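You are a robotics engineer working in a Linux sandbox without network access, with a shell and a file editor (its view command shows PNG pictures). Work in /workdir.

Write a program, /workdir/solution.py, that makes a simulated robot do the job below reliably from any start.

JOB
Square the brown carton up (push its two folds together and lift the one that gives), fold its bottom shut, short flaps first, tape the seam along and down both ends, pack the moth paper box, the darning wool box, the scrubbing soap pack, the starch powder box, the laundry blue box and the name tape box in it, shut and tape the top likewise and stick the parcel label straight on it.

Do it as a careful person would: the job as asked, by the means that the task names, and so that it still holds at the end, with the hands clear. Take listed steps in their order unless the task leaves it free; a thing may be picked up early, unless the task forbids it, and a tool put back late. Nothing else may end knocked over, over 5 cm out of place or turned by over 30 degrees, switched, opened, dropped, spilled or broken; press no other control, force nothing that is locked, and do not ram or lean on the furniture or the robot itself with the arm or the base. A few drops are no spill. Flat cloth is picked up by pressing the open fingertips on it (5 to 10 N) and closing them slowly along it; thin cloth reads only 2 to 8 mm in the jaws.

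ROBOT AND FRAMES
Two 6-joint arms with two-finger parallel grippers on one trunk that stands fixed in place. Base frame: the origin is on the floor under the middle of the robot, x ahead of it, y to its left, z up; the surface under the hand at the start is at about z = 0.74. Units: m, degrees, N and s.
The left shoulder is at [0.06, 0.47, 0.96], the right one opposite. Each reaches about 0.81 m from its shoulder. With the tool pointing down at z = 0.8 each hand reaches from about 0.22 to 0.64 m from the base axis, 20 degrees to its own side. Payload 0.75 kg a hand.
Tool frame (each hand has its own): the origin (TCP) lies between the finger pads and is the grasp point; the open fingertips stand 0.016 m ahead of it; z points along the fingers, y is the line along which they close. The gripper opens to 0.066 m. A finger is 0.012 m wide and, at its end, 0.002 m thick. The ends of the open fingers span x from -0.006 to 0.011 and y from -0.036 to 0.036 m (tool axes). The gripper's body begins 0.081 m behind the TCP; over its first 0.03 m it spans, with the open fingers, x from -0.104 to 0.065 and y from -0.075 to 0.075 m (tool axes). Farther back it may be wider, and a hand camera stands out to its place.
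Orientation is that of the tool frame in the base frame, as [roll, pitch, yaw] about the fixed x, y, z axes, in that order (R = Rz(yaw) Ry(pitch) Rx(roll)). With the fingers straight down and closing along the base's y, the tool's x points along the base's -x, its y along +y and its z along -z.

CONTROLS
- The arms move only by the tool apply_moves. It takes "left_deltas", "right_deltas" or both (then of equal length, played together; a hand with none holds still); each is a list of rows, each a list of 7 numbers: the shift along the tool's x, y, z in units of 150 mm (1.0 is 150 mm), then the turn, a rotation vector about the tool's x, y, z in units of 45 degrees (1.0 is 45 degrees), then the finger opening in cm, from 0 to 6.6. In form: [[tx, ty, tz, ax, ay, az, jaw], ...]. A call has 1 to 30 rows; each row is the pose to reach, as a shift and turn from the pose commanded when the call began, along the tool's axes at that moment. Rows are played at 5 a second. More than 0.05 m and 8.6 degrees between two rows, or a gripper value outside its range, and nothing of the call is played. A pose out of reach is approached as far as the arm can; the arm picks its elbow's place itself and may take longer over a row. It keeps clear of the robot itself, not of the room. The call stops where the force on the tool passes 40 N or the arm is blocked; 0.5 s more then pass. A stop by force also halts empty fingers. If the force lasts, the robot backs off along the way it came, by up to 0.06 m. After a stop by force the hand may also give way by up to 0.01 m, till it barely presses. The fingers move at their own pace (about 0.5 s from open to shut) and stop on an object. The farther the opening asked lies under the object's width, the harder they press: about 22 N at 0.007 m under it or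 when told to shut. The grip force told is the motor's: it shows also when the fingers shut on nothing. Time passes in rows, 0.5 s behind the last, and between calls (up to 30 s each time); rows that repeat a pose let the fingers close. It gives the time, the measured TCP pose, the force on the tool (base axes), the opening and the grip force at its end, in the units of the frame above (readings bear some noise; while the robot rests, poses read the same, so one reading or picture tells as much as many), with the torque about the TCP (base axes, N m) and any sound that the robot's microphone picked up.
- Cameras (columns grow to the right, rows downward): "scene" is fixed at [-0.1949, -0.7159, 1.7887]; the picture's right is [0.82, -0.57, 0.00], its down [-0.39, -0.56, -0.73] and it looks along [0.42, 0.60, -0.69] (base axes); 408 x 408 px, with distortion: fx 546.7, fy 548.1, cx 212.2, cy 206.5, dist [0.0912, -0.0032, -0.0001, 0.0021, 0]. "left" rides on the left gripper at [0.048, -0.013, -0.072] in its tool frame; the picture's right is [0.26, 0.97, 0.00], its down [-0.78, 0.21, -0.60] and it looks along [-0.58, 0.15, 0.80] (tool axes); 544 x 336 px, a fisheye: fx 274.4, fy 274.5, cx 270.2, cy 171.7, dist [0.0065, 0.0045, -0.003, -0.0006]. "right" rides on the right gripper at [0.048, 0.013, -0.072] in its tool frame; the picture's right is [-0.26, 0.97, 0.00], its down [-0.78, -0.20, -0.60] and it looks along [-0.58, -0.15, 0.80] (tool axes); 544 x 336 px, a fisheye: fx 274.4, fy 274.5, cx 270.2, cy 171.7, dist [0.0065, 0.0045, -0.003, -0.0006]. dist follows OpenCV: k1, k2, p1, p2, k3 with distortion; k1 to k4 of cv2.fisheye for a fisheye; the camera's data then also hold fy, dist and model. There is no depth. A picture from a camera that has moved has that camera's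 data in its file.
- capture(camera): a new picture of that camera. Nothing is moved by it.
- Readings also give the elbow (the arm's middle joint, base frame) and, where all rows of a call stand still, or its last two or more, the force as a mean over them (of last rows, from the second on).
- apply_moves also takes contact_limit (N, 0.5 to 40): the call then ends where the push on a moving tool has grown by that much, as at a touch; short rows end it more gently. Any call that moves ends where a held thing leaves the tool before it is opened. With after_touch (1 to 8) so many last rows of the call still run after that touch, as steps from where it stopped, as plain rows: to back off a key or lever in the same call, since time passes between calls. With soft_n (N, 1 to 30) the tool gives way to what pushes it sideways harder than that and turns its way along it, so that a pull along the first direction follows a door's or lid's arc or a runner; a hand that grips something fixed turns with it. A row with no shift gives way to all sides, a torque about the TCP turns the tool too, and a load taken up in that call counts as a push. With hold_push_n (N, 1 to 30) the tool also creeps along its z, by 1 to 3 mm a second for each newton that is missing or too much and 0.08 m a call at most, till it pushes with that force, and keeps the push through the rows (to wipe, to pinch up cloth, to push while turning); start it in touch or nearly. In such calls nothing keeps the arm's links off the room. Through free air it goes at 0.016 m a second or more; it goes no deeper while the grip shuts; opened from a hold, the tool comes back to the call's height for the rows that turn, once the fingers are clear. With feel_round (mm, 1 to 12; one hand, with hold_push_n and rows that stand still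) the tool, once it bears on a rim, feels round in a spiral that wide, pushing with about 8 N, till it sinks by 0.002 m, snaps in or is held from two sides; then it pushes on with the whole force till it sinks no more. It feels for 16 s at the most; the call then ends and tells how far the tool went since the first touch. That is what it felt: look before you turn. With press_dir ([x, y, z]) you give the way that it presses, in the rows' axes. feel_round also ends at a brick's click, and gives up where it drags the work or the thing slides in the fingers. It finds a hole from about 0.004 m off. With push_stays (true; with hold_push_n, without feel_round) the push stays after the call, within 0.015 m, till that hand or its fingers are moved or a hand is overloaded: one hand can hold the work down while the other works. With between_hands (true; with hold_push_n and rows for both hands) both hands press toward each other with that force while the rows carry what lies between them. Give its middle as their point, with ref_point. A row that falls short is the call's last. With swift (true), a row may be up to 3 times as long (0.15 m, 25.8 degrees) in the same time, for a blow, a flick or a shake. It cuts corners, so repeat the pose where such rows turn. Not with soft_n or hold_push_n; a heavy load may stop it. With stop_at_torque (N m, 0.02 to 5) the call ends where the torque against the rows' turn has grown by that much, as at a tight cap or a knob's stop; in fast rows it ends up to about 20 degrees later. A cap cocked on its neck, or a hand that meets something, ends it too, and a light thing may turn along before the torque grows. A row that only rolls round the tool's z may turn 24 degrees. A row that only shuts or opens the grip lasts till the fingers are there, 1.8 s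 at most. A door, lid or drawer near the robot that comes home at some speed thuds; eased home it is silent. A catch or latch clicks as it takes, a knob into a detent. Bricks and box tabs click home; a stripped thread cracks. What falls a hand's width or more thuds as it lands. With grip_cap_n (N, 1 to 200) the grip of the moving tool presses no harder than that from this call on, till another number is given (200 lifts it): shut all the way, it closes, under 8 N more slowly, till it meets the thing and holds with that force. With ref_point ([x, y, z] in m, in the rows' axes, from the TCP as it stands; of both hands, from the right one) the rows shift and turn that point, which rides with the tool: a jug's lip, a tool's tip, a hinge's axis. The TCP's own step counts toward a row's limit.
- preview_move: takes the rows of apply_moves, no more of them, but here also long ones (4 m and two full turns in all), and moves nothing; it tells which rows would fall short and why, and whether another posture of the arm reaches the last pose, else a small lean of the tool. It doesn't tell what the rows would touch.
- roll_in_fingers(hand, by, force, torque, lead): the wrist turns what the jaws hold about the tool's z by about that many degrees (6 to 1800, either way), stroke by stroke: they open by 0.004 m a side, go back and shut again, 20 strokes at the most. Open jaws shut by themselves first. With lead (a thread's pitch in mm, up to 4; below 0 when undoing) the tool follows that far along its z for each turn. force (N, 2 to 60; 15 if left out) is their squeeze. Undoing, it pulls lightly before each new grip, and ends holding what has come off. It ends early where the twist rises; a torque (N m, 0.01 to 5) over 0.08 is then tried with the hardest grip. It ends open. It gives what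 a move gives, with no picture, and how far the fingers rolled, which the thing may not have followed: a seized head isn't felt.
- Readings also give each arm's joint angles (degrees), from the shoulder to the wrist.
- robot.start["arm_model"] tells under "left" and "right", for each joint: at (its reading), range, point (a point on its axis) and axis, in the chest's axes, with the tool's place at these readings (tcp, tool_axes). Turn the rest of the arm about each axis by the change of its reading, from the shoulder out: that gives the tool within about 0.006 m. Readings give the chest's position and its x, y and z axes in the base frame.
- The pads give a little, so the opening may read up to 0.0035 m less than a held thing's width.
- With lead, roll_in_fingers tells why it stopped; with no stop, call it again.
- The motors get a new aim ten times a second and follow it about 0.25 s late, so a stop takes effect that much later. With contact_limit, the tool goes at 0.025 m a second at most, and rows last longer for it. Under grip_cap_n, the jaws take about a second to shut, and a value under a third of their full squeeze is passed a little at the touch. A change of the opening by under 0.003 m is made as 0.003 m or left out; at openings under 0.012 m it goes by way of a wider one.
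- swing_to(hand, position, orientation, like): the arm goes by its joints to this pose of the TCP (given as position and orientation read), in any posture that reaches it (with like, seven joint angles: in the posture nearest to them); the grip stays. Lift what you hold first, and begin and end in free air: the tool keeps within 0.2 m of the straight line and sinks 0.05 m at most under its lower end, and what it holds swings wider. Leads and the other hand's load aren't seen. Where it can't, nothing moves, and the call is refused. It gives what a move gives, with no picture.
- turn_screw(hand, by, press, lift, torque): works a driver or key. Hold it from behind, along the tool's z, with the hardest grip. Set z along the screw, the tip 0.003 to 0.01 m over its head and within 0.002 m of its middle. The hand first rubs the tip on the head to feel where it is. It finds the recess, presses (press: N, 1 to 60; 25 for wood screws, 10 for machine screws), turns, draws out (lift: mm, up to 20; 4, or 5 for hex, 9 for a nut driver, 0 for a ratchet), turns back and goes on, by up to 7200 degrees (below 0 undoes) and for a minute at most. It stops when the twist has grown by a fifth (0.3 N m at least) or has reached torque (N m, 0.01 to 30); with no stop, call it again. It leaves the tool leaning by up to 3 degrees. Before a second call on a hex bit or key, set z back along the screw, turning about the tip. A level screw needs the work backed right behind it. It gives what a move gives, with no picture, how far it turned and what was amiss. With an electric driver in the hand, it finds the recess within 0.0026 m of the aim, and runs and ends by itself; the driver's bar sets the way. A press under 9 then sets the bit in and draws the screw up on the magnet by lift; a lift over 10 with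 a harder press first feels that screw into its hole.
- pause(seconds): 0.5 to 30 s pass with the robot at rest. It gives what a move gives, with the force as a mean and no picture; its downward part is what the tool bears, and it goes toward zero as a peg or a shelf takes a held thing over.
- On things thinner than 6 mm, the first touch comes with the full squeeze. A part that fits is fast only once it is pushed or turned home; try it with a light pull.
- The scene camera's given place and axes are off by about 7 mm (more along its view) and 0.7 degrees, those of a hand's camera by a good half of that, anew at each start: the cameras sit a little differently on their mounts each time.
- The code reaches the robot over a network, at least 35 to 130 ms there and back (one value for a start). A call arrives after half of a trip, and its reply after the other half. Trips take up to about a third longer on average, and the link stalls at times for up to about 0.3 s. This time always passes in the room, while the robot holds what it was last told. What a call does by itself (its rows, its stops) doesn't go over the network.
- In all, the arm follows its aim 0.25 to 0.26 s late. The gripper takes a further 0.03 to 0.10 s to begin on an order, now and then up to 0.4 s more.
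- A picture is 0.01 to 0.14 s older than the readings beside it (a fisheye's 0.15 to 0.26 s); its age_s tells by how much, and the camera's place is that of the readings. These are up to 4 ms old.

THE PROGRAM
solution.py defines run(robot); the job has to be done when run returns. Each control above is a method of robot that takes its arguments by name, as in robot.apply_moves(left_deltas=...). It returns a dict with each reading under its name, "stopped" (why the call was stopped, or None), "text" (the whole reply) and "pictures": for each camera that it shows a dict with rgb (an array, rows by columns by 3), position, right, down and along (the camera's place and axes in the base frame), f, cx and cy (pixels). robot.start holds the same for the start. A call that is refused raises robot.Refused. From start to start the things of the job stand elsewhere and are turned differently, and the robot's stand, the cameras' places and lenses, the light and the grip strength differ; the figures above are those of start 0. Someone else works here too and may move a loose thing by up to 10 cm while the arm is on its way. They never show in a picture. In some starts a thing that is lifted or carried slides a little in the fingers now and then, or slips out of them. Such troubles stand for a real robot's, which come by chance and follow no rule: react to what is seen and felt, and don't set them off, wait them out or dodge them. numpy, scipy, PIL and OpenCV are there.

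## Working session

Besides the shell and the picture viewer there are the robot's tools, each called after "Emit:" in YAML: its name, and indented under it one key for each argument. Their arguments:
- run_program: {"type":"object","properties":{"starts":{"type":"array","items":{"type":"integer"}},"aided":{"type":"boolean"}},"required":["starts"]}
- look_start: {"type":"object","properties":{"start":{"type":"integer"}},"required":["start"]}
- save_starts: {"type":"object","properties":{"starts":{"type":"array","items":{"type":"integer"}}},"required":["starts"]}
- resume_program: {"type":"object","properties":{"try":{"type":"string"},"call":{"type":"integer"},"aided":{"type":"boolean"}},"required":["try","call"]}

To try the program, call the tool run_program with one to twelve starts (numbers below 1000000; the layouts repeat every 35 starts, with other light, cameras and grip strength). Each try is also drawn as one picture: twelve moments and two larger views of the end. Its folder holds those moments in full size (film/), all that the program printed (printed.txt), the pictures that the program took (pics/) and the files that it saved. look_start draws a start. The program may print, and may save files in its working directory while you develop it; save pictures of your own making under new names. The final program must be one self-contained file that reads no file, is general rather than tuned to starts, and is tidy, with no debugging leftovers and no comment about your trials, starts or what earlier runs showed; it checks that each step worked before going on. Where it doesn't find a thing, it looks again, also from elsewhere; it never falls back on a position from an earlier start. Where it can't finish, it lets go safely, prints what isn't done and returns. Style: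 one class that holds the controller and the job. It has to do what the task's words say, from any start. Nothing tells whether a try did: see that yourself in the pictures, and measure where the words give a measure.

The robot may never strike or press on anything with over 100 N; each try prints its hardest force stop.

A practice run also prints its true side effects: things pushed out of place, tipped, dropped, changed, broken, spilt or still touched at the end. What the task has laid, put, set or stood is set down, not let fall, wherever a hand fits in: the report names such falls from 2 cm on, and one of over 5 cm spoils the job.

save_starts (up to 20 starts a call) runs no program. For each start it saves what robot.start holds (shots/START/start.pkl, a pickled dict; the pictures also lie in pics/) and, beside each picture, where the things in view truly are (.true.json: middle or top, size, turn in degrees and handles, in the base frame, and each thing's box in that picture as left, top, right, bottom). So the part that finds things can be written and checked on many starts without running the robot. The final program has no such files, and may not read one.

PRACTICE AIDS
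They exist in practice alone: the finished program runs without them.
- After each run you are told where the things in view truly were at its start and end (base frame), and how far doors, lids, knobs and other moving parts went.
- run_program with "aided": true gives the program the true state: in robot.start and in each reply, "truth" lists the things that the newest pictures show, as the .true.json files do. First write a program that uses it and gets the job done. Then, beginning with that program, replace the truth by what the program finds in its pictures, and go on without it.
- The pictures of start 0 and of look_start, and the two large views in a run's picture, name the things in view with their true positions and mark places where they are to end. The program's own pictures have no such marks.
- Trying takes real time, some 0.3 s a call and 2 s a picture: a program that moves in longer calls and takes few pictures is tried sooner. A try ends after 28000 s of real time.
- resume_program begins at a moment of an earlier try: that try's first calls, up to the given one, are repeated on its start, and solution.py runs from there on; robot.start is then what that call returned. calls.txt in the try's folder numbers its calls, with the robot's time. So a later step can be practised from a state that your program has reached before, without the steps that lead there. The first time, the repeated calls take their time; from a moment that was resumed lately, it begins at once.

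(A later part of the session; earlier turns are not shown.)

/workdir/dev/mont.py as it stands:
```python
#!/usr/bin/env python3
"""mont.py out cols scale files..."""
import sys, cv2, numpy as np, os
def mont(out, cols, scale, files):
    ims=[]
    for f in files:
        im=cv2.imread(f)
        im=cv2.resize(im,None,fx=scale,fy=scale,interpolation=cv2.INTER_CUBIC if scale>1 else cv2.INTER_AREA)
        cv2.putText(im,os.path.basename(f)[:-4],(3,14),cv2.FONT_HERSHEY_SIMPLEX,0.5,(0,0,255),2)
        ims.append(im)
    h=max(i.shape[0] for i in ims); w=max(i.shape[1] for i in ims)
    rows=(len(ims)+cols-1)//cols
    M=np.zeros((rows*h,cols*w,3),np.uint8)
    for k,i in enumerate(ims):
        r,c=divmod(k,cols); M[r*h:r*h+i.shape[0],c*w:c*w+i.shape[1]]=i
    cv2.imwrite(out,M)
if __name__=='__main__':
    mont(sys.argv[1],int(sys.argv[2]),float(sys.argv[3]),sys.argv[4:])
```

View /workdir/tmp/m.png

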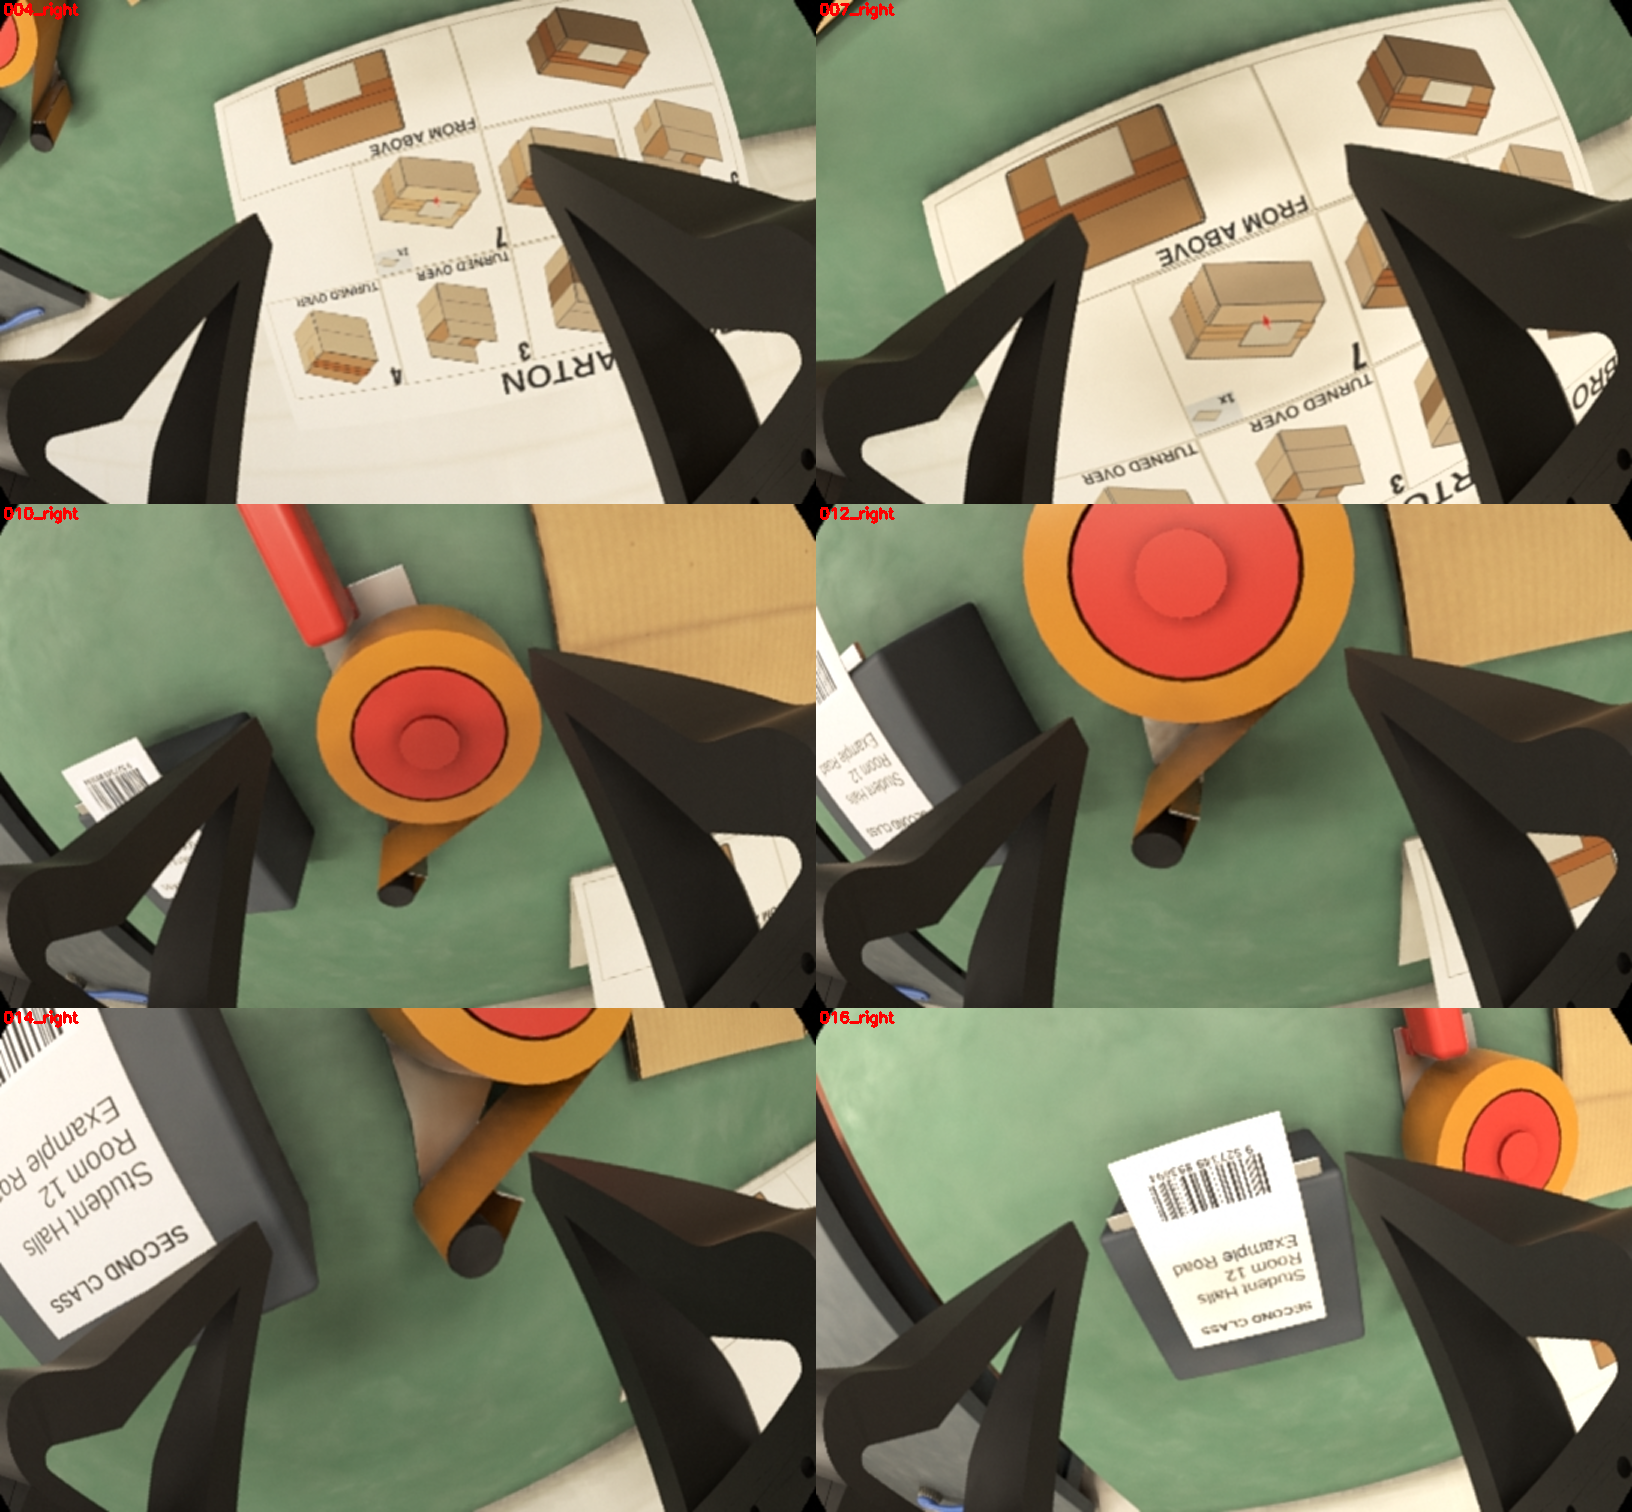

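View /workdir/runs/004_start9/film.png

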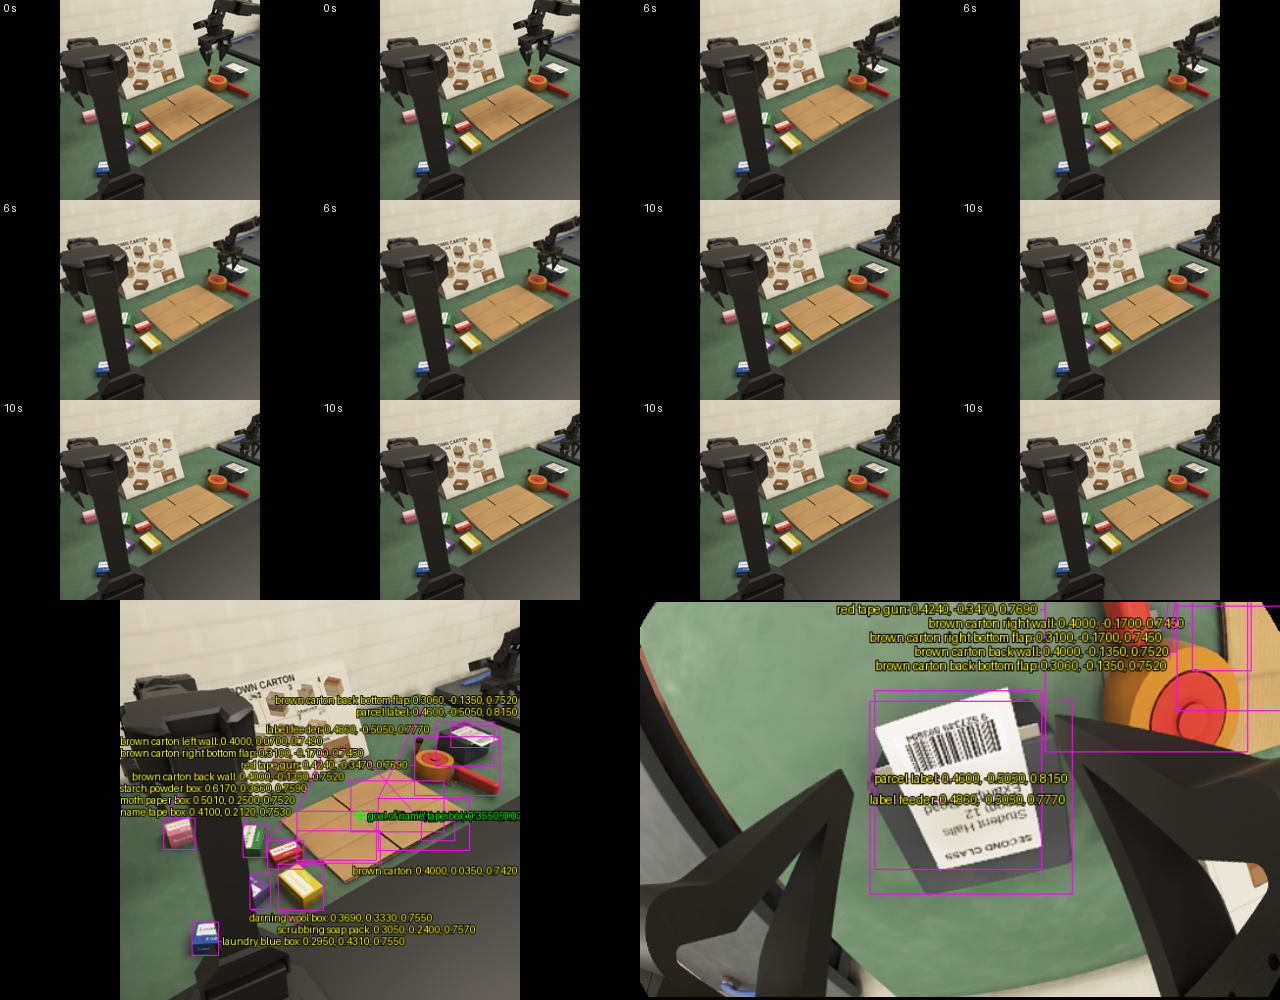

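```bash
cd /workdir; cat > dev/lib.py <<'E'
import numpy as np, cv2, pickle, os, sys, json
from scipy.spatial.transform import Rotation as Rot
A=np.array
def unit(v): v=A(v,float); return v/np.linalg.norm(v)
def frame(z, y):
    z=unit(z); y=A(y,float); y=unit(y-z*(y@z))
    return np.column_stack([np.cross(y,z),y,z])
def framex(z,x):
    z=unit(z); x=A(x,float); x=unit(x-z*(x@z))
    return np.column_stack([x,np.cross(z,x),z])
def rot(axis,deg): return Rot.from_rotvec(unit(axis)*np.radians(deg)).as_matrix()
def Rx(d): return rot([1,0,0],d)
def Ry(d): return rot([0,1,0],d)
def Rz(d): return rot([0,0,1],d)
def rpy(R):
    import warnings
    with warnings.catch_warnings():
        warnings.simplefilter('ignore')
        return [float(v) for v in Rot.from_matrix(R).as_euler('xyz',degrees=True)]
def from_rpy(o): return Rot.from_euler('xyz',o,degrees=True).as_matrix()
def rv(R): return np.degrees(Rot.from_matrix(R).as_rotvec())
SG={'left':-1,'right':1}
L1,L2,L3,OFF=0.3059,0.3,0.2,11.31
LO=A([-175,-104,2,-175,-105,-175]); HI=A([175,70,178,175,126,175])
def shoulder(h): return A([0.06,-0.47*SG[h],0.96])
def fk(h,q,full=False):
    s=SG[h]; R1=Rz(s*q[0]); e=shoulder(h)+R1@Ry(q[1]+OFF)@A([0,0,L1])
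    R3=R1@Ry(q[1]+q[2]); w=e+R3@A([0,0,L2]); R=R3@Rz(s*q[3])@Ry(q[4])@Rz(s*q[5])
    p=w+R[:,2]*L3
    return (p,R,e,w) if full else (p,R)
def ik(h,p,R):
    s=SG[h]; w=A(p)-R[:,2]*L3-shoulder(h); d=np.linalg.norm(w)
    if d>L1+L2-1e-4 or d<0.05: return []
    q1=np.degrees(np.arctan2(w[1],w[0])); a=np.degrees(np.arctan2(np.hypot(w[0],w[1]),w[2]))
    b=np.degrees(np.arccos((L1*L1+d*d-L2*L2)/(2*L1*d))); c=np.degrees(np.arccos((L2*L2+d*d-L1*L1)/(2*L2*d)))
    q2=a-b-OFF; q3=a+c-q2
    M=(Rz(q1)@Ry(q2+q3)).T@R
    q5=np.degrees(np.arccos(np.clip(M[2,2],-1,1))); q4=np.degrees(np.arctan2(M[1,2],M[0,2])); q6=np.degrees(np.arctan2(M[2,1],-M[2,0]))
    wr=lambda x:(x+180)%360-180
    return [A([s*q1,q2,q3,s*q4,q5,s*q6]),A([s*q1,q2,q3,s*wr(q4+180),-q5,s*wr(q6+180)])]
def margin(q): return float(min((q-LO).min(),(HI-q).min()))
def project(pic,P):
    P=np.atleast_2d(P)-pic['position']; C=np.column_stack([P@pic['right'],P@pic['down'],P@pic['along']])
    k=pic['dist']
    if pic['model']=='fisheye':
        r=np.hypot(C[:,0],C[:,1])+1e-12; t=np.arctan2(r,C[:,2]); td=t*(1+k[0]*t**2+k[1]*t**4+k[2]*t**6+k[3]*t**8)
        x,y=C[:,0]/r*td,C[:,1]/r*td
    else:
        a,b=C[:,0]/C[:,2],C[:,1]/C[:,2]; r2=a*a+b*b; g=1+k[0]*r2+k[1]*r2**2+k[4]*r2**3
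        x=a*g+2*k[2]*a*b+k[3]*(r2+2*a*a); y=b*g+k[2]*(r2+2*b*b)+2*k[3]*a*b
    return np.column_stack([pic['f']*x+pic['cx'],pic['fy']*y+pic['cy']])
def rays(pic,uv):
    uv=np.atleast_2d(uv).astype(float); x=(uv[:,0]-pic['cx'])/pic['f']; y=(uv[:,1]-pic['cy'])/pic['fy']; k=pic['dist']
    if pic['model']=='fisheye':
        td=np.hypot(x,y)+1e-12; t=td.copy()
        for _ in range(8): t=td/(1+k[0]*t**2+k[1]*t**4+k[2]*t**6+k[3]*t**8)
        C=np.column_stack([x/td*np.sin(t),y/td*np.sin(t),np.cos(t)])
    else:
        a,b=x.copy(),y.copy()
        for _ in range(10):
            r2=a*a+b*b; g=1+k[0]*r2+k[1]*r2**2+k[4]*r2**3
            a,b=(x-2*k[2]*a*b-k[3]*(r2+2*a*a))/g,(y-k[2]*(r2+2*b*b)-2*k[3]*a*b)/g
        C=np.column_stack([a,b,np.ones_like(a)]); C/=np.linalg.norm(C,axis=1)[:,None]
    return C@np.vstack([pic['right'],pic['down'],pic['along']])
def onplane(pic,uv,z):
    d=rays(pic,uv); return pic['position']+d*((z-pic['position'][2])/d[:,2])[:,None]
def loadpic(path):
    p=json.load(open(path[:-4]+'.json'))
    for k in ['position','right','down','along','dist']: p[k]=A(p[k])
    p['rgb']=cv2.imread(path)[:,:,::-1].copy(); return p
def f3(v,n=3): return '['+' '.join(f'{x:.{n}f}' for x in v)+']'
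HANDS=('left','right')
class Dev:
    def __init__(s,robot):
        s.robot=robot; s.r=robot.start; s.n=0; s.log=[]; s.T={}
        s.cmd={h:s.pose(h) for h in HANDS}; s.jaw={h:6.6 for h in HANDS}
        s.note(robot.start)
    def note(s,r):
        for t in r.get('truth') or []: s.T[t['name']]=t
    def call(s,name,**kw):
        r=getattr(s.robot,name)(**kw); s.n+=1; s.note(r)
        if 'left_position' in r: s.r=r
        return r
    def save(s,name):
        pickle.dump({k:v for k,v in s.__dict__.items() if k not in('robot','r','log')},open(name+'.state','wb')); print('CHECKPOINT',name,'call',s.n)
    def load(s,path): s.__dict__.update(pickle.load(open(path,'rb')))
    def pose(s,h): return A(s.r[h+'_position']),from_rpy(s.r[h+'_orientation'])
    def q(s,h): return np.delete(A(s.r[h+'_joint angles']),2)
    def show(s,h,tag=''):
        p,R=s.pose(h); c,C=s.cmd[h]
        print(f"{s.n} {tag} {h} p{f3(p)} e{f3((p-c)*1000,0)} r{f3(rv(R@C.T),1)} F{f3(s.r[h+'_wrist_force'],1)} M{f3(s.r[h+'_moment'],2)} w{s.r[h+'_width']} g{s.r[h+'_grip_force']} q{f3(s.q(h),0)}",s.r['stopped'] or '', s.r.get('sound',''))
    def swing(s,h,p,R,flip=0):
        sol=ik(h,p,R); kw={}
        if sol: kw['like']=[float(v) for v in np.insert(sol[flip],2,0)]
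        try: s.call('swing_to',hand=h,position=[float(v) for v in p],orientation=rpy(R),**kw)
        except s.robot.Refused as e: print('REFUSED swing',h,f3(p),e,sol and f3(sol[flip],0)); return False
        s.cmd[h]=(A(p,float),R); return True
    def move(s,left=None,right=None,step=0.03,turn=7,tag='',quiet=False,**kw):
        """each: list of (p,R[,jaw]) waypoints; both lists of equal length"""
        W={h:w for h,w in (('left',left),('right',right)) if w is not None}
        for h in W:
            if isinstance(W[h],tuple): W[h]=[W[h]]
        n=len(next(iter(W.values()))); path={h:[] for h in W}; cur={h:(*s.cmd[h],s.jaw[h]) for h in W}
        for i in range(n):
            nxt={}
            for h in W:
                w=W[h][i]; nxt[h]=(cur[h][0] if w[0] is None else A(w[0],float),cur[h][1] if w[1] is None else w[1],w[2] if len(w)>2 else cur[h][2])
            k=max(1,*[int(np.ceil(max(np.linalg.norm(nxt[h][0]-cur[h][0])/step,np.linalg.norm(rv(cur[h][1].T@nxt[h][1]))/turn)-1e-6)) for h in W])
            for h in W:
                v=Rot.from_matrix(cur[h][1].T@nxt[h][1]).as_rotvec()
                for j in range(1,k+1):
                    path[h].append((cur[h][0]+(nxt[h][0]-cur[h][0])*j/k,cur[h][1]@Rot.from_rotvec(v*j/k).as_matrix(),nxt[h][2]))
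            cur=nxt
        N=len(next(iter(path.values())))
        for h in W:
            bad=[i for i,(p,R,j) in enumerate(path[h]) if max([margin(q) for q in ik(h,p,R)]+[-99])<0]
            if bad: print('IK WARN',h,tag,bad,[f3(q,0) for q in ik(h,*path[h][bad[0]][:2])])
        for a in range(0,N,30):
            args={}
            for h in W:
                c,C=s.cmd[h]
                args[h+'_deltas']=[[*map(float,C.T@(p-c)/0.15),*map(float,rv(C.T@R)/45),float(j)] for p,R,j in path[h][a:a+30]]
            r=s.call('apply_moves',**args,**kw)
            for h in W:
                p,R,j=path[h][min(a+29,N-1)]; s.cmd[h]=(p,R); s.jaw[h]=j
            extra=[l for l in r['text'].split('\n') if not l.startswith(('time','left_','right_','chest','left joints allow','right joints allow'))]
            if extra: print('   >>',extra)
            if r['stopped']:
                for h in W: s.cmd[h]=s.pose(h)
                break
        if not quiet:
            for h in W: s.show(h,tag)
        return r['stopped']
    def rel(s,h,d,**kw): return s.move(**{h:(s.cmd[h][0]+A(d),None)},**kw)
    def grip(s,h,j,n=4,**kw): return s.move(**{h:[(None,None,j)]*n},**kw)
    def pic(s,cam,name=None):
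        r=s.call('capture',camera=cam); p=r['pictures'][cam]
        if name: cv2.imwrite(f'{name}.png',p['rgb'][:,:,::-1]); json.dump({k:(v.tolist() if hasattr(v,'tolist') else v) for k,v in p.items() if k!='rgb'}|{'truth':r.get('truth'),'read':{k:v for k,v in s.r.items() if k.startswith(('left_','right_'))}},open(name+'.json','w'))
        s.last=r.get('truth') or []
        return p
    def carton(s,tag=''):
        o=[]
        for t in s.last:
            n=t['name']
            if n=='brown carton': o.append(f"C{f3(t['centre'])} yaw{t['yaw']} tilt{t['tilt']}")
            elif n.startswith('brown carton') and 'now' in t: o.append(''.join(w[:2] for w in n.split()[2:4])+f"={t['now']:.0f}")
            elif n=='brown carton inside': o.append('in'+f3(t['top']))
            elif n=='red tape gun': o.append(f"G{f3(t['centre'])} yaw{t['yaw']} tilt{t['tilt']} h{t.get('handles')}")
        print('   T',tag,' '.join(o))
    def snap(s,name,cams=('scene',)):
        for c in cams: s.pic(c,f'{s.n:03d}_{name}_{c[0]}'); 
        s.carton(name)
DOWN=frame([0,0,-1],[0,1,0])
E
cat > dev/mk.sh <<'E'
#!/bin/bash
cat /workdir/dev/lib.py - > /workdir/solution.py
E
chmod +x dev/mk.sh
python3 - <<'E'
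import sys; sys.path.insert(0,'dev')
from lib import *
for i in range(5):
    s=pickle.load(open(f'shots/{i}/start.pkl','rb'))
    for h in HANDS:
        q=np.delete(A(s['arm_model'][h]['at']),2); p,R=fk(h,q)
        print(f3(p-A(s[h+'_position']),4),f3(rv(R.T@from_rpy(s[h+'_orientation'])),2),f3(ik(h,p,R)[0]-q,2))
E
dev/mk.sh <<'E'
def run(robot):
    d=Dev(robot)
    print(os.path.exists('/workdir/dev/lib.py'))
    # the left hand looks at the right gripper
    d.swing('right',[0.40,-0.02,0.95],DOWN); d.show('right')
    cam=A([-0.58,0.15,0.80])
    Rl=framex([0,-0.8,-0.55],[0,-0.55,0.8])
    d.swing('left',[0.40,0.14,0.99],framex([0,-0.8,-0.6],[0,0.6,-0.8])); d.show('left')
    d.snap('a',['left','scene'])
    d.move(right=(None,Rz(90)@DOWN)); d.snap('b',['left','scene'])
    d.grip('right',3); d.snap('c',['left','right'])
    d.grip('right',0); d.snap('d',['left','right'])
    d.move(right=(None,DOWN)); d.snap('e',['left','scene'])
    d.grip('right',6.6)
    d.swing('left',[0.35,0.35,1.0],DOWN)
    # board
    for k,p in enumerate([[0.58,0.0,1.02],[0.62,-0.06,0.95]]):
        d.swing('right',p,framex([0.6,0.4,-0.7],[-1,0,0])); d.grip('right',0); d.snap('bo',['right'])
    d.swing('right',[0.4,-0.2,1.0],DOWN); d.grip('right',6.6)
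    for k,p in enumerate([[0.60,0.12,1.02],[0.63,0.1,0.93]]):
        d.swing('left',p,framex([0.5,-0.4,-0.8],[-1,0,0]));  d.snap('bl',['left'])
    d.swing('left',[0.35,0.35,1.0],DOWN)
    # gun from its inner side and above
    d.swing('right',[0.43,-0.3,0.95],DOWN); d.snap('g',['right'])
    d.swing('right',[0.43,-0.3,0.95],Ry(20)@DOWN); d.snap('g',['right'])
    d.swing('right',[0.57,-0.29,0.84],Ry(25)@DOWN); d.snap('g',['right'])
    d.swing('right',[0.57,-0.22,0.80],Rz(-90)@DOWN); d.snap('g',['right'])
    d.swing('right',[0.47,-0.19,0.82],Rz(-90)@DOWN); d.snap('g',['right'])
    d.swing('right',[0.47,-0.19,0.95],Rz(-90)@DOWN)
    d.swing('right',[0.40,-0.39,0.9],Rz(70)@DOWN); d.snap('g',['right'])
    d.swing('right',[0.58,-0.37,0.85],Rz(90)@DOWN); d.snap('g',['right'])
E
```

```text
[0.0002 0.0001 -0.0001] [0.02 -0.06 -0.02] [0.00 -0.00 0.00 0.00 0.00 0.00]
[0.0000 0.0000 -0.0007] [-0.03 -0.07 0.06] [0.00 0.00 -0.00 0.00 0.00 0.00]
[0.0005 -0.0004 -0.0003] [0.04 -0.06 -0.10] [-0.00 -0.00 0.00 0.00 -0.00 -0.00]
[0.0000 0.0002 -0.0004] [-0.04 -0.06 0.05] [0.00 -0.00 0.00 0.00 -0.00 0.00]
[0.0005 -0.0001 -0.0003] [0.04 -0.05 -0.08] [0.00 -0.00 0.00 0.00 0.00 0.00]
[0.0003 0.0003 -0.0005] [0.01 -0.09 -0.01] [0.00 -0.00 0.00 -0.00 -0.00 0.00]
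[0.0004 0.0000 -0.0002] [-0.04 -0.09 0.00] [0.00 -0.00 -0.00 0.00 0.00 0.00]
[-0.0002 0.0002 -0.0010] [0.03 -0.02 0.09] [-0.00 -0.00 -0.00 0.00 0.00 0.00]
[0.0004 -0.0002 -0.0004] [-0.04 -0.06 -0.03] [0.00 0.00 0.00 0.00 0.00 0.00]
[-0.0001 0.0001 -0.0007] [0.04 -0.02 0.09] [0.00 0.00 0.00 -0.00 0.00 0.00]
```

Emit:
run_program:
  starts: [36]
  aided: true

```text
start 36: the program ran to its end; ended at 44 s after 46 calls; force stops 0; side effects: none; picture: runs/005_start36/film.png
truly, at the start (base frame, m): brown carton middle [0.45, 0.085, 0.742], turned -90.0 degrees; moth paper box middle [0.516, 0.488, 0.752], turned 122.0 degrees; brown carton inside top [0.405, 0.085, 0.828], turned -90.0 degrees; darning wool box middle [0.688, 0.298, 0.755], turned -20.0 degrees; scrubbing soap pack middle [0.355, 0.29, 0.757], turned 4.0 degrees; starch powder box middle [0.531, 0.26, 0.759], turned -9.0 degrees; laundry blue box middle [0.32, 0.435, 0.755], turned -121.0 degrees; name tape box middle [0.617, 0.175, 0.753], turned 85.0 degrees; parcel label middle [0.51, -0.455, 0.815], turned -90.0 degrees; brown carton back bottom flap middle [0.356, -0.085, 0.752], turned to 0.0 degrees (shut 90.0, open 0.0); brown carton right bottom flap middle [0.36, -0.12, 0.745], turned to -0.0 degrees (shut 90.0, open 0.0); brown carton front bottom flap middle [0.356, 0.085, 0.742], turned to 0.0 degrees (shut 90.0, open 0.0); brown carton back wall middle [0.45, -0.085, 0.752], turned to 178.0 degrees (shut 90.0, open 0.0); brown carton left bottom flap middle [0.36, 0.12, 0.749], turned to 0.0 degrees (shut 90.0, open 0.0); brown carton right wall middle [0.45, -0.12, 0.745], turned to 2.0 degrees (shut 90.0, open 0.0); brown carton left wall middle [0.45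, 0.12, 0.749], turned to 2.0 degrees (shut 90.0, open 0.0)
truly, at the end (base frame, m): moth paper box middle [0.516, 0.488, 0.752], turned 122.0 degrees; brown carton inside top [0.405, 0.088, 0.828], turned -90.0 degrees; darning wool box middle [0.688, 0.298, 0.755], turned -20.0 degrees; scrubbing soap pack middle [0.355, 0.29, 0.757], turned 4.0 degrees; starch powder box middle [0.531, 0.26, 0.759], turned -9.0 degrees; laundry blue box middle [0.32, 0.435, 0.755], turned -121.0 degrees; name tape box middle [0.617, 0.175, 0.753], turned 85.0 degrees; parcel label middle [0.51, -0.455, 0.815], turned -90.0 degrees; label feeder middle [0.536, -0.455, 0.777], turned -90.0 degrees; red tape gun middle [0.454, -0.281, 0.769], turned 21.0 degrees; brown carton back top flap middle [0.543, -0.082, 0.752], turned to 0.0 degrees (shut 90.0, open 0.0); brown carton back wall middle [0.449, -0.082, 0.752], turned to 178.0 degrees (shut 90.0, open 0.0); brown carton left bottom flap middle [0.36, 0.123, 0.749], turned to 0.0 degrees (shut 90.0, open 0.0); brown carton left wall middle [0.45, 0.123, 0.749], turned to 2.0 degrees (shut 90.0, open 0.0); brown carton front bottom flap middle [0.356, 0.088, 0.742], turned to 0.0 degrees (shut 90.0, open 0.0); brown carton back bottom flap middle [0.356, -0.082, 0.752], turned to 0.0 degrees (shut 90.0, open 0.0)
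truly, parts that move: brown carton back bottom flap turns from 90 (shut) to 0 (open) degrees: 0 at the start, 0 to 0 on the way, 0 at the end; brown carton right bottom flap turns from 90 (shut) to 0 (open) degrees: -0 at the start, -0 to -0 on the way, -0 at the end; brown carton front bottom flap turns from 90 (shut) to 0 (open) degrees: 0 at the start, 0 to 0 on the way, 0 at the end; brown carton back wall turns from 90 (shut) to 0 (open) degrees: 178 at the start, 178 to 178 on the way, 178 at the end; brown carton left bottom flap turns from 90 (shut) to 0 (open) degrees: 0 at the start, 0 to 0 on the way, 0 at the end; brown carton right wall turns from 90 (shut) to 0 (open) degrees: 2 at the start, 2 to 2 on the way, 2 at the end; brown carton left wall turns from 90 (shut) to 0 (open) degrees: 2 at the start, 2 to 2 on the way, 2 at the end; brown carton back top flap turns from 90 (shut) to 0 (open) degrees: 0 at the start, 0 to 0 on the way, 0 at the end
[0.405 0.085 0.828] babo=0 bawa=178 ribo=-0 riwa=2 frbo=0 lebo=0 lewa=2 bato=0
11  right p[0.400 -0.022 0.937] e[-0 -2 -13] r[-1.1 0.9 -0.5] F[0.3 0.4 -0.1] M[-0.01 -0.03 -0.03] w0.0 g15.8 q[53 50 34 0 97 -37]  
   T d in[0.405 0.085 0.828] babo=0 bawa=178 ribo=-0 riwa=2 frbo=0 lebo=0 lewa=2 bato=0
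14  right p[0.400 -0.022 0.936] e[-0 -2 -14] r[-1.3 0.9 0.4] F[-0.5 -0.8 -0.3] M[0.05 0.00 0.03] w0.0 g15.4 q[53 51 33 0 98 52]  
   T e in[0.405 0.085 0.828] babo=0 bawa=178 ribo=-0 riwa=2 frbo=0 lebo=0 lewa=2 bato=0 rito=-0
17  right p[0.400 -0.021 0.936] e[-0 -1 -14] r[-1.2 1.0 0.0] F[3.2 3.9 1.6] M[-0.07 -0.02 0.00] w0.0658 g0.0 q[53 51 33 0 98 53]  
20  right p[0.579 0.002 0.989] e[-1 2 -31] r[-1.8 2.3 0.1] F[4.4 4.4 0.9] M[-0.02 0.10 -0.02] w0.0 g16.0 q[44 50 34 -9 53 57]  
   T bo in[0.405 0.085 0.828] bato=0 frto=0 leto=0 rito=-0 bawa=178 lewa=2 riwa=2
23  right p[0.619 -0.063 0.919] e[-1 -3 -31] r[-1.7 2.3 -0.4] F[5.9 4.9 -0.7] M[-0.02 0.08 -0.06] w0.0 g15.7 q[37 47 53 -4 37 49]  
   T bo in[0.405 0.085 0.828] bato=0 rito=-0 bawa=178 frto=0 riwa=2 leto=0 G[0.474 -0.297 0.769] yaw4.0 tilt0 h[[0.382, -0.321, 0.769]] lewa=2
26  right p[0.402 -0.201 0.987] e[2 -1 -13] r[-1.1 1.2 -0.5] F[3.2 2.2 0.2] M[0.01 -0.06 -0.06] w0.0655 g0.1 q[38 17 81 -0 83 39]  
   T bl C[0.450 0.085 0.742] yaw-90.0 tilt0 G[0.474 -0.297 0.769] yaw4.0 tilt0 h[[0.382, -0.321, 0.769]] ribo=-0 riwa=2 leto=0 babo=0 bawa=178 frto=0 rito=-0
   T bl leto=0 frto=0 lewa=2 G[0.474 -0.297 0.769] yaw4.0 tilt0 h[[0.382, -0.321, 0.769]] ribo=-0 riwa=2 babo=0 bawa=178
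   T g G[0.474 -0.297 0.769] yaw4.0 tilt0 h[[0.382, -0.321, 0.769]] riwa=2 ribo=-0 bawa=178 rito=-0 babo=0 bato=0 lebo=0
   T g G[0.474 -0.297 0.769] yaw4.0 tilt0 h[[0.382, -0.321, 0.769]] riwa=2 ribo=-0 bawa=178 rito=-0 babo=0 bato=0 lebo=0
REFUSED swing right [0.570 -0.290 0.840] it found no way there; nothing moved []
   T g G[0.474 -0.297 0.769] yaw4.0 tilt0 h[[0.382, -0.321, 0.769]] riwa=2 ribo=-0 bawa=178 rito=-0 babo=0 bato=0 lebo=0
   T g G[0.476 -0.277 0.773] yaw-8.0 tilt9 h[[0.381, -0.282, 0.776]] rito=-0 bato=0 riwa=2 bawa=178 ribo=-0 babo=0 frto=0
   T g G[0.454 -0.281 0.769] yaw21.0 tilt0 h[[0.373, -0.331, 0.769]] riwa=2 rito=-0 bawa=178 ribo=-0 bato=0 babo=0 frto=0
   T g G[0.454 -0.281 0.769] yaw21.0 tilt0 h[[0.373, -0.331, 0.769]] ribo=-0 riwa=2 lebo=0 rito=-0 babo=0 bawa=178 lewa=2
   T g in[0.405 0.088 0.828] G[0.454 -0.281 0.769] yaw21.0 tilt0 h[[0.373, -0.331, 0.769]] rito=-0 riwa=2 bato=0 bawa=178 lebo=0 ribo=-0
```

```bash
cd /workdir; R=runs/005_start36; ls $R; head -5 $R/printed.txt; dev/mont.py tmp/m.png 3 1 $R/*_[abcde]_l.png $R/*_[cd]_r.png $R/*_b[ol]_?.png; dev/mont.py tmp/v.png 3 1 $R/*_g_r.png
```

```text
002_a_l.json
002_a_l.png
003_a_s.json
003_a_s.png
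005_b_l.json
005_b_l.png
006_b_s.json
006_b_s.png
008_c_l.json
008_c_l.png
009_c_r.json
009_c_r.png
011_d_l.json
011_d_l.png
012_d_r.json
012_d_r.png
014_e_l.json
014_e_l.png
015_e_s.json
015_e_s.png
020_bo_r.json
020_bo_r.png
023_bo_r.json
023_bo_r.png
027_bl_l.json
027_bl_l.png
029_bl_l.json
029_bl_l.png
032_g_r.json
032_g_r.png
034_g_r.json
034_g_r.png
035_g_r.json
035_g_r.png
037_g_r.json
037_g_r.png
039_g_r.json
039_g_r.png
042_g_r.json
042_g_r.png
044_g_r.json
044_g_r.png
calls.txt
film
film.png
pics
printed.txt
solution.py
True
1  right p[0.398 -0.024 0.939] e[-2 -4 -11] r[-1.5 1.1 -0.3] F[-4.9 -6.2 -2.4] M[-0.04 0.01 -0.08] w0.066 g0.1 q[53 50 34 0 98 53]  
2  left p[0.401 0.142 0.986] e[1 2 -4] r[0.8 0.6 0.3] F[1.3 0.5 1.8] M[0.05 0.04 -0.08] w0.066 g0.1 q[26 11 106 61 54 -98]  
   T a in[0.405 0.085 0.828] babo=0 bawa=178 ribo=-0 riwa=2 frbo=0 lebo=0 lewa=2 bato=0
5  right p[0.400 -0.022 0.938] e[0 -2 -12] r[-1.1 0.8 -0.7] F[2.1 2.4 1.5] M[-0.02 0.04 -0.03] w0.066 g0.0 q[53 50 34 0 98 -37]  
```

View /workdir/tmp/m.png

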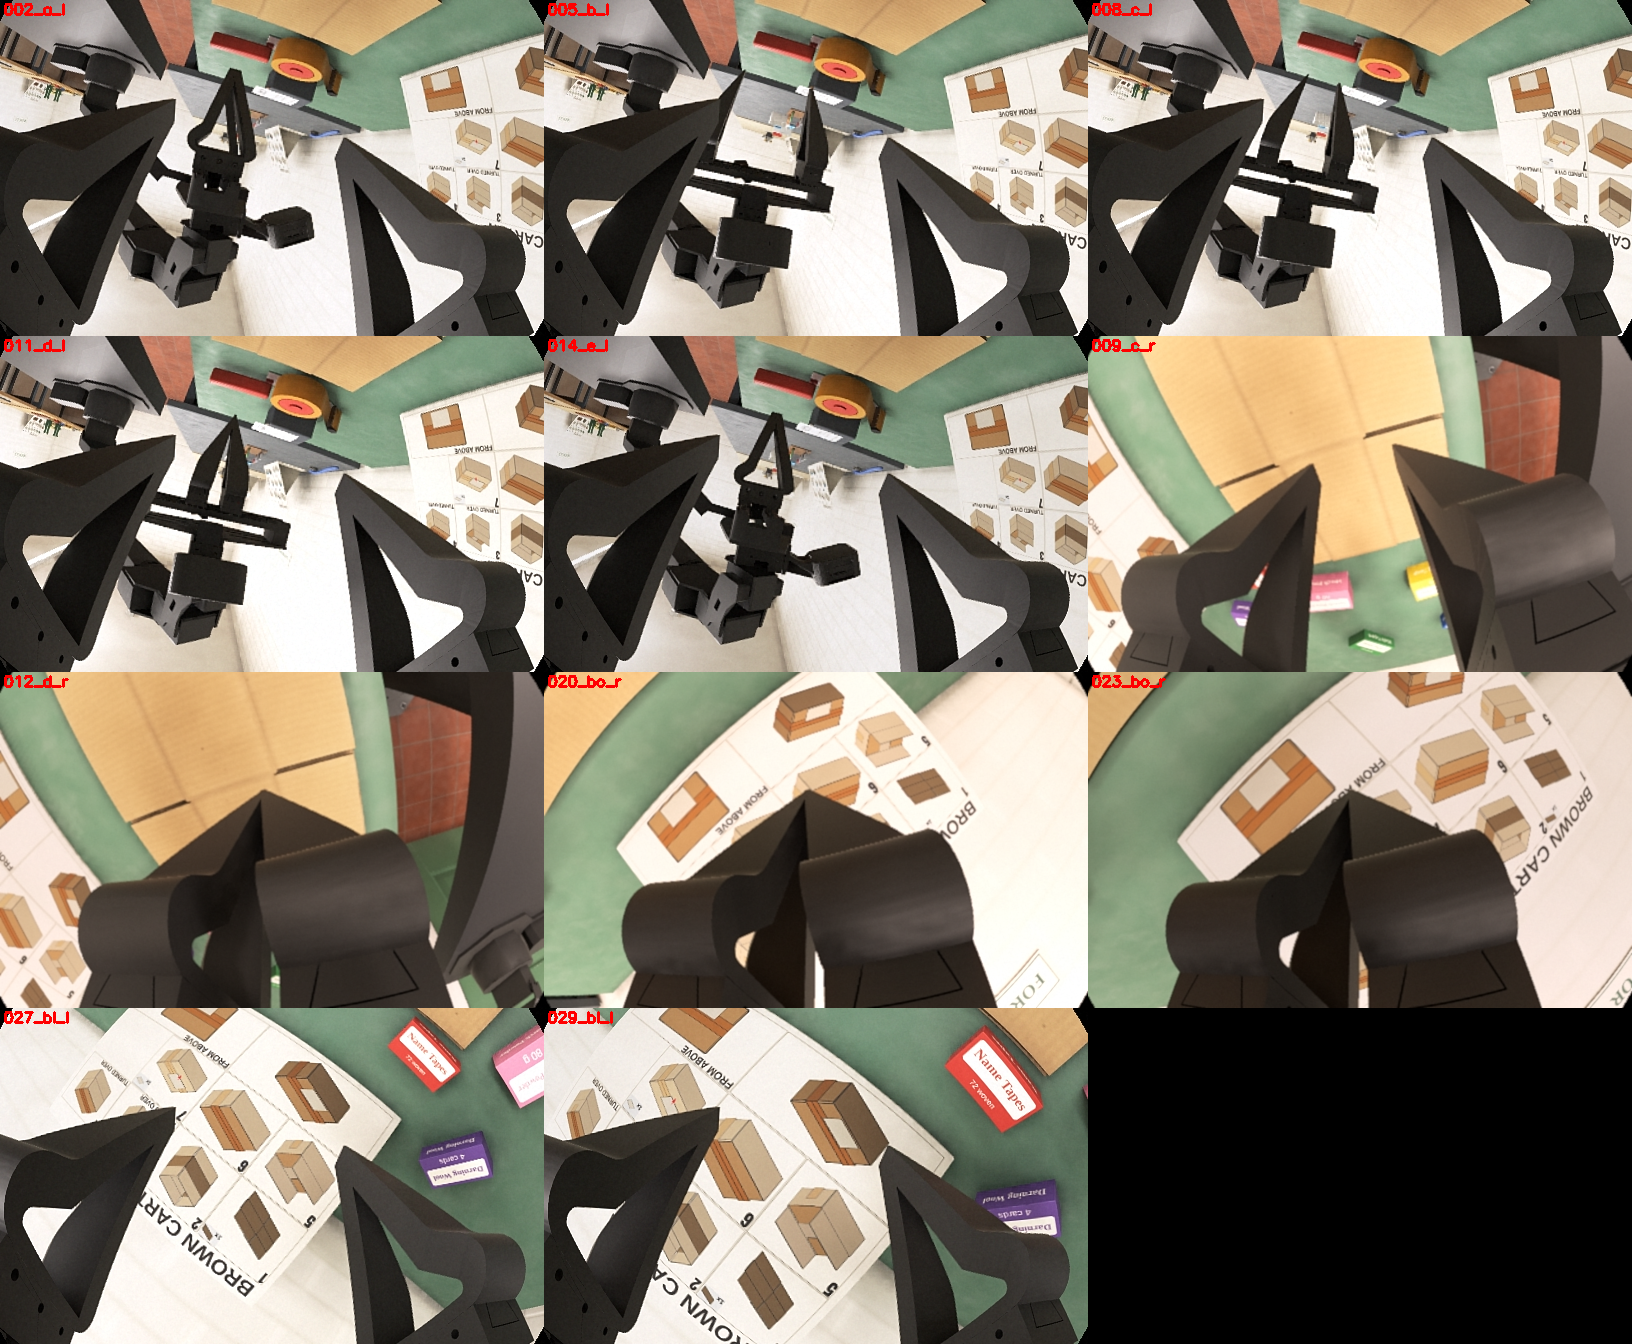

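View /workdir/tmp/v.png

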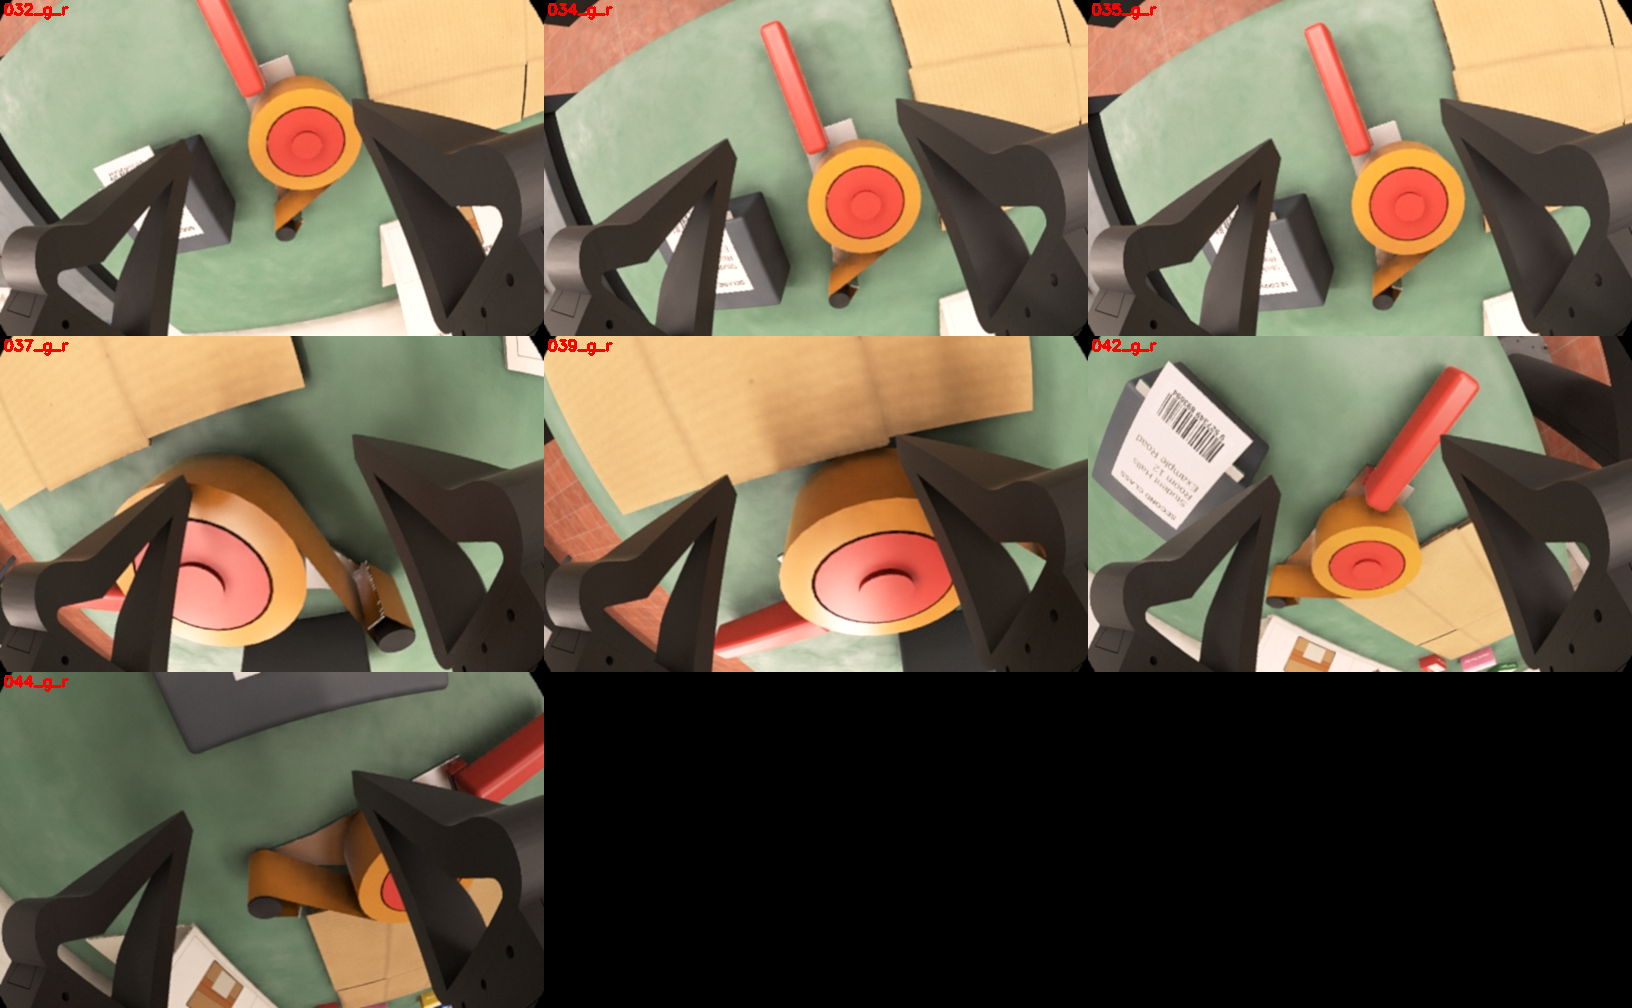

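```bash
cd /workdir; cat > dev/truepose.py <<'E'
import sys; sys.path.insert(0,'/workdir/dev')
from lib import *
from scipy.optimize import least_squares
def corners(t):
    s=A(t['size'])/2; return A(t['centre'])+A([[a,b,c] for a in(-1,1) for b in(-1,1) for c in(-1,1)])*s@Rz(t['yaw']).T
def shifted(pic,x):
    R=Rot.from_rotvec(np.radians(x[3:])).as_matrix(); p=dict(pic); p['position']=pic['position']+x[:3]/1000
    for k in('right','down','along'): p[k]=R@pic[k]
    return p
def fit(pic,things,w=0.02):
    th=[t for t in things if 'box' in t and 'size' in t and len(t['size'])==3 and t.get('tilt',0)==0 and t['name']!='red tape gun']
    def res(x):
        p=shifted(pic,x); r=[]
        for t in th:
            uv=project(p,corners(t)); r+=list(np.r_[uv.min(0),uv.max(0)]-t['box'])
        return np.r_[r,x[:3]*w]
    o=least_squares(res,np.zeros(6),loss='soft_l1'); return o.x,np.abs(o.fun[:-3]).mean() if th else 0,len(th),res(np.zeros(6))
if __name__=='__main__':
  for i in range(14):
    s=pickle.load(open(f'shots/{i}/start.pkl','rb'))
    for c in ('scene','left'):
        x,e,n,r0=fit(s['pictures'][c],json.load(open(f'shots/{i}/pics/000_{c}.true.json'))['things'])
        print(i,c,f3(x,1),round(e,2),n,round(np.abs(r0[:-3]).mean(),2))
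E
python3 dev/truepose.py
```

```text
0 scene [1.7 -0.5 -7.0 -0.1 0.2 0.2] 1.78 7 3.51
0 left [-8.7 -7.9 -11.6 1.0 -3.6 2.5] 0.67 6 6.32
1 scene [-15.9 -2.2 4.0 1.0 0.4 -0.7] 1.05 7 4.37
1 left [-8.3 13.5 7.0 -4.3 1.8 1.8] 2.1 6 9.78
2 scene [5.3 1.9 -3.2 0.8 -0.3 -0.2] 2.27 7 4.76
2 left [9.0 -2.8 -2.0 -3.2 0.8 0.1] 3.65 7 10.83
3 scene [4.8 -5.0 18.8 -0.2 -0.1 -0.3] 1.62 7 4.55
3 left [1.8 26.9 5.4 -2.4 -0.2 -0.2] 2.53 7 5.77
4 scene [-15.6 3.2 -4.4 0.7 -0.9 -0.1] 0.57 7 3.81
4 left [15.6 50.9 -11.7 -9.3 2.1 2.0] 4.24 7 8.82
5 scene [5.6 -1.9 -22.3 0.4 0.0 0.5] 0.37 7 1.16
5 left [6.3 23.6 18.4 -7.6 1.8 1.5] 5.75 6 13.74
6 scene [-9.7 -19.7 1.7 1.0 -0.0 0.8] 0.33 7 2.39
6 left [-3.0 21.7 2.8 -0.5 1.0 0.3] 7.15 7 12.66
7 scene [6.1 -6.5 14.6 -0.2 1.3 0.8] 4.53 8 6.5
7 left [60.0 22.9 -12.6 -2.2 9.0 -3.4] 5.86 6 10.21
8 scene [3.6 -18.9 17.6 0.4 0.2 1.0] 3.08 7 4.95
8 left [12.3 16.9 26.8 -2.4 4.6 -3.0] 3.36 7 9.37
9 scene [-9.9 -1.2 -5.3 -0.0 -0.1 0.6] 4.21 8 5.61
9 left [-39.0 59.1 -35.8 -13.4 -7.7 2.4] 9.03 7 12.42
10 scene [0.8 -6.0 8.9 0.8 0.4 -0.2] 0.58 7 3.11
10 left [11.2 4.7 7.9 3.9 0.6 -1.0] 3.46 7 14.15
11 scene [2.7 54.4 15.1 -2.7 0.0 0.4] 2.36 6 6.13
11 left [8.6 12.0 24.0 -2.0 0.7 0.7] 6.97 7 10.23
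12 scene [8.6 3.3 -12.6 0.2 -0.3 0.7] 0.62 7 2.58
12 left [-0.7 7.3 -1.8 0.1 -0.2 -1.8] 0.98 5 2.14
13 scene [-8.7 12.3 2.8 -0.1 0.1 0.0] 3.07 7 4.68
13 left [3.2 34.6 -16.0 -6.5 1.5 -3.2] 5.63 7 9.64
```

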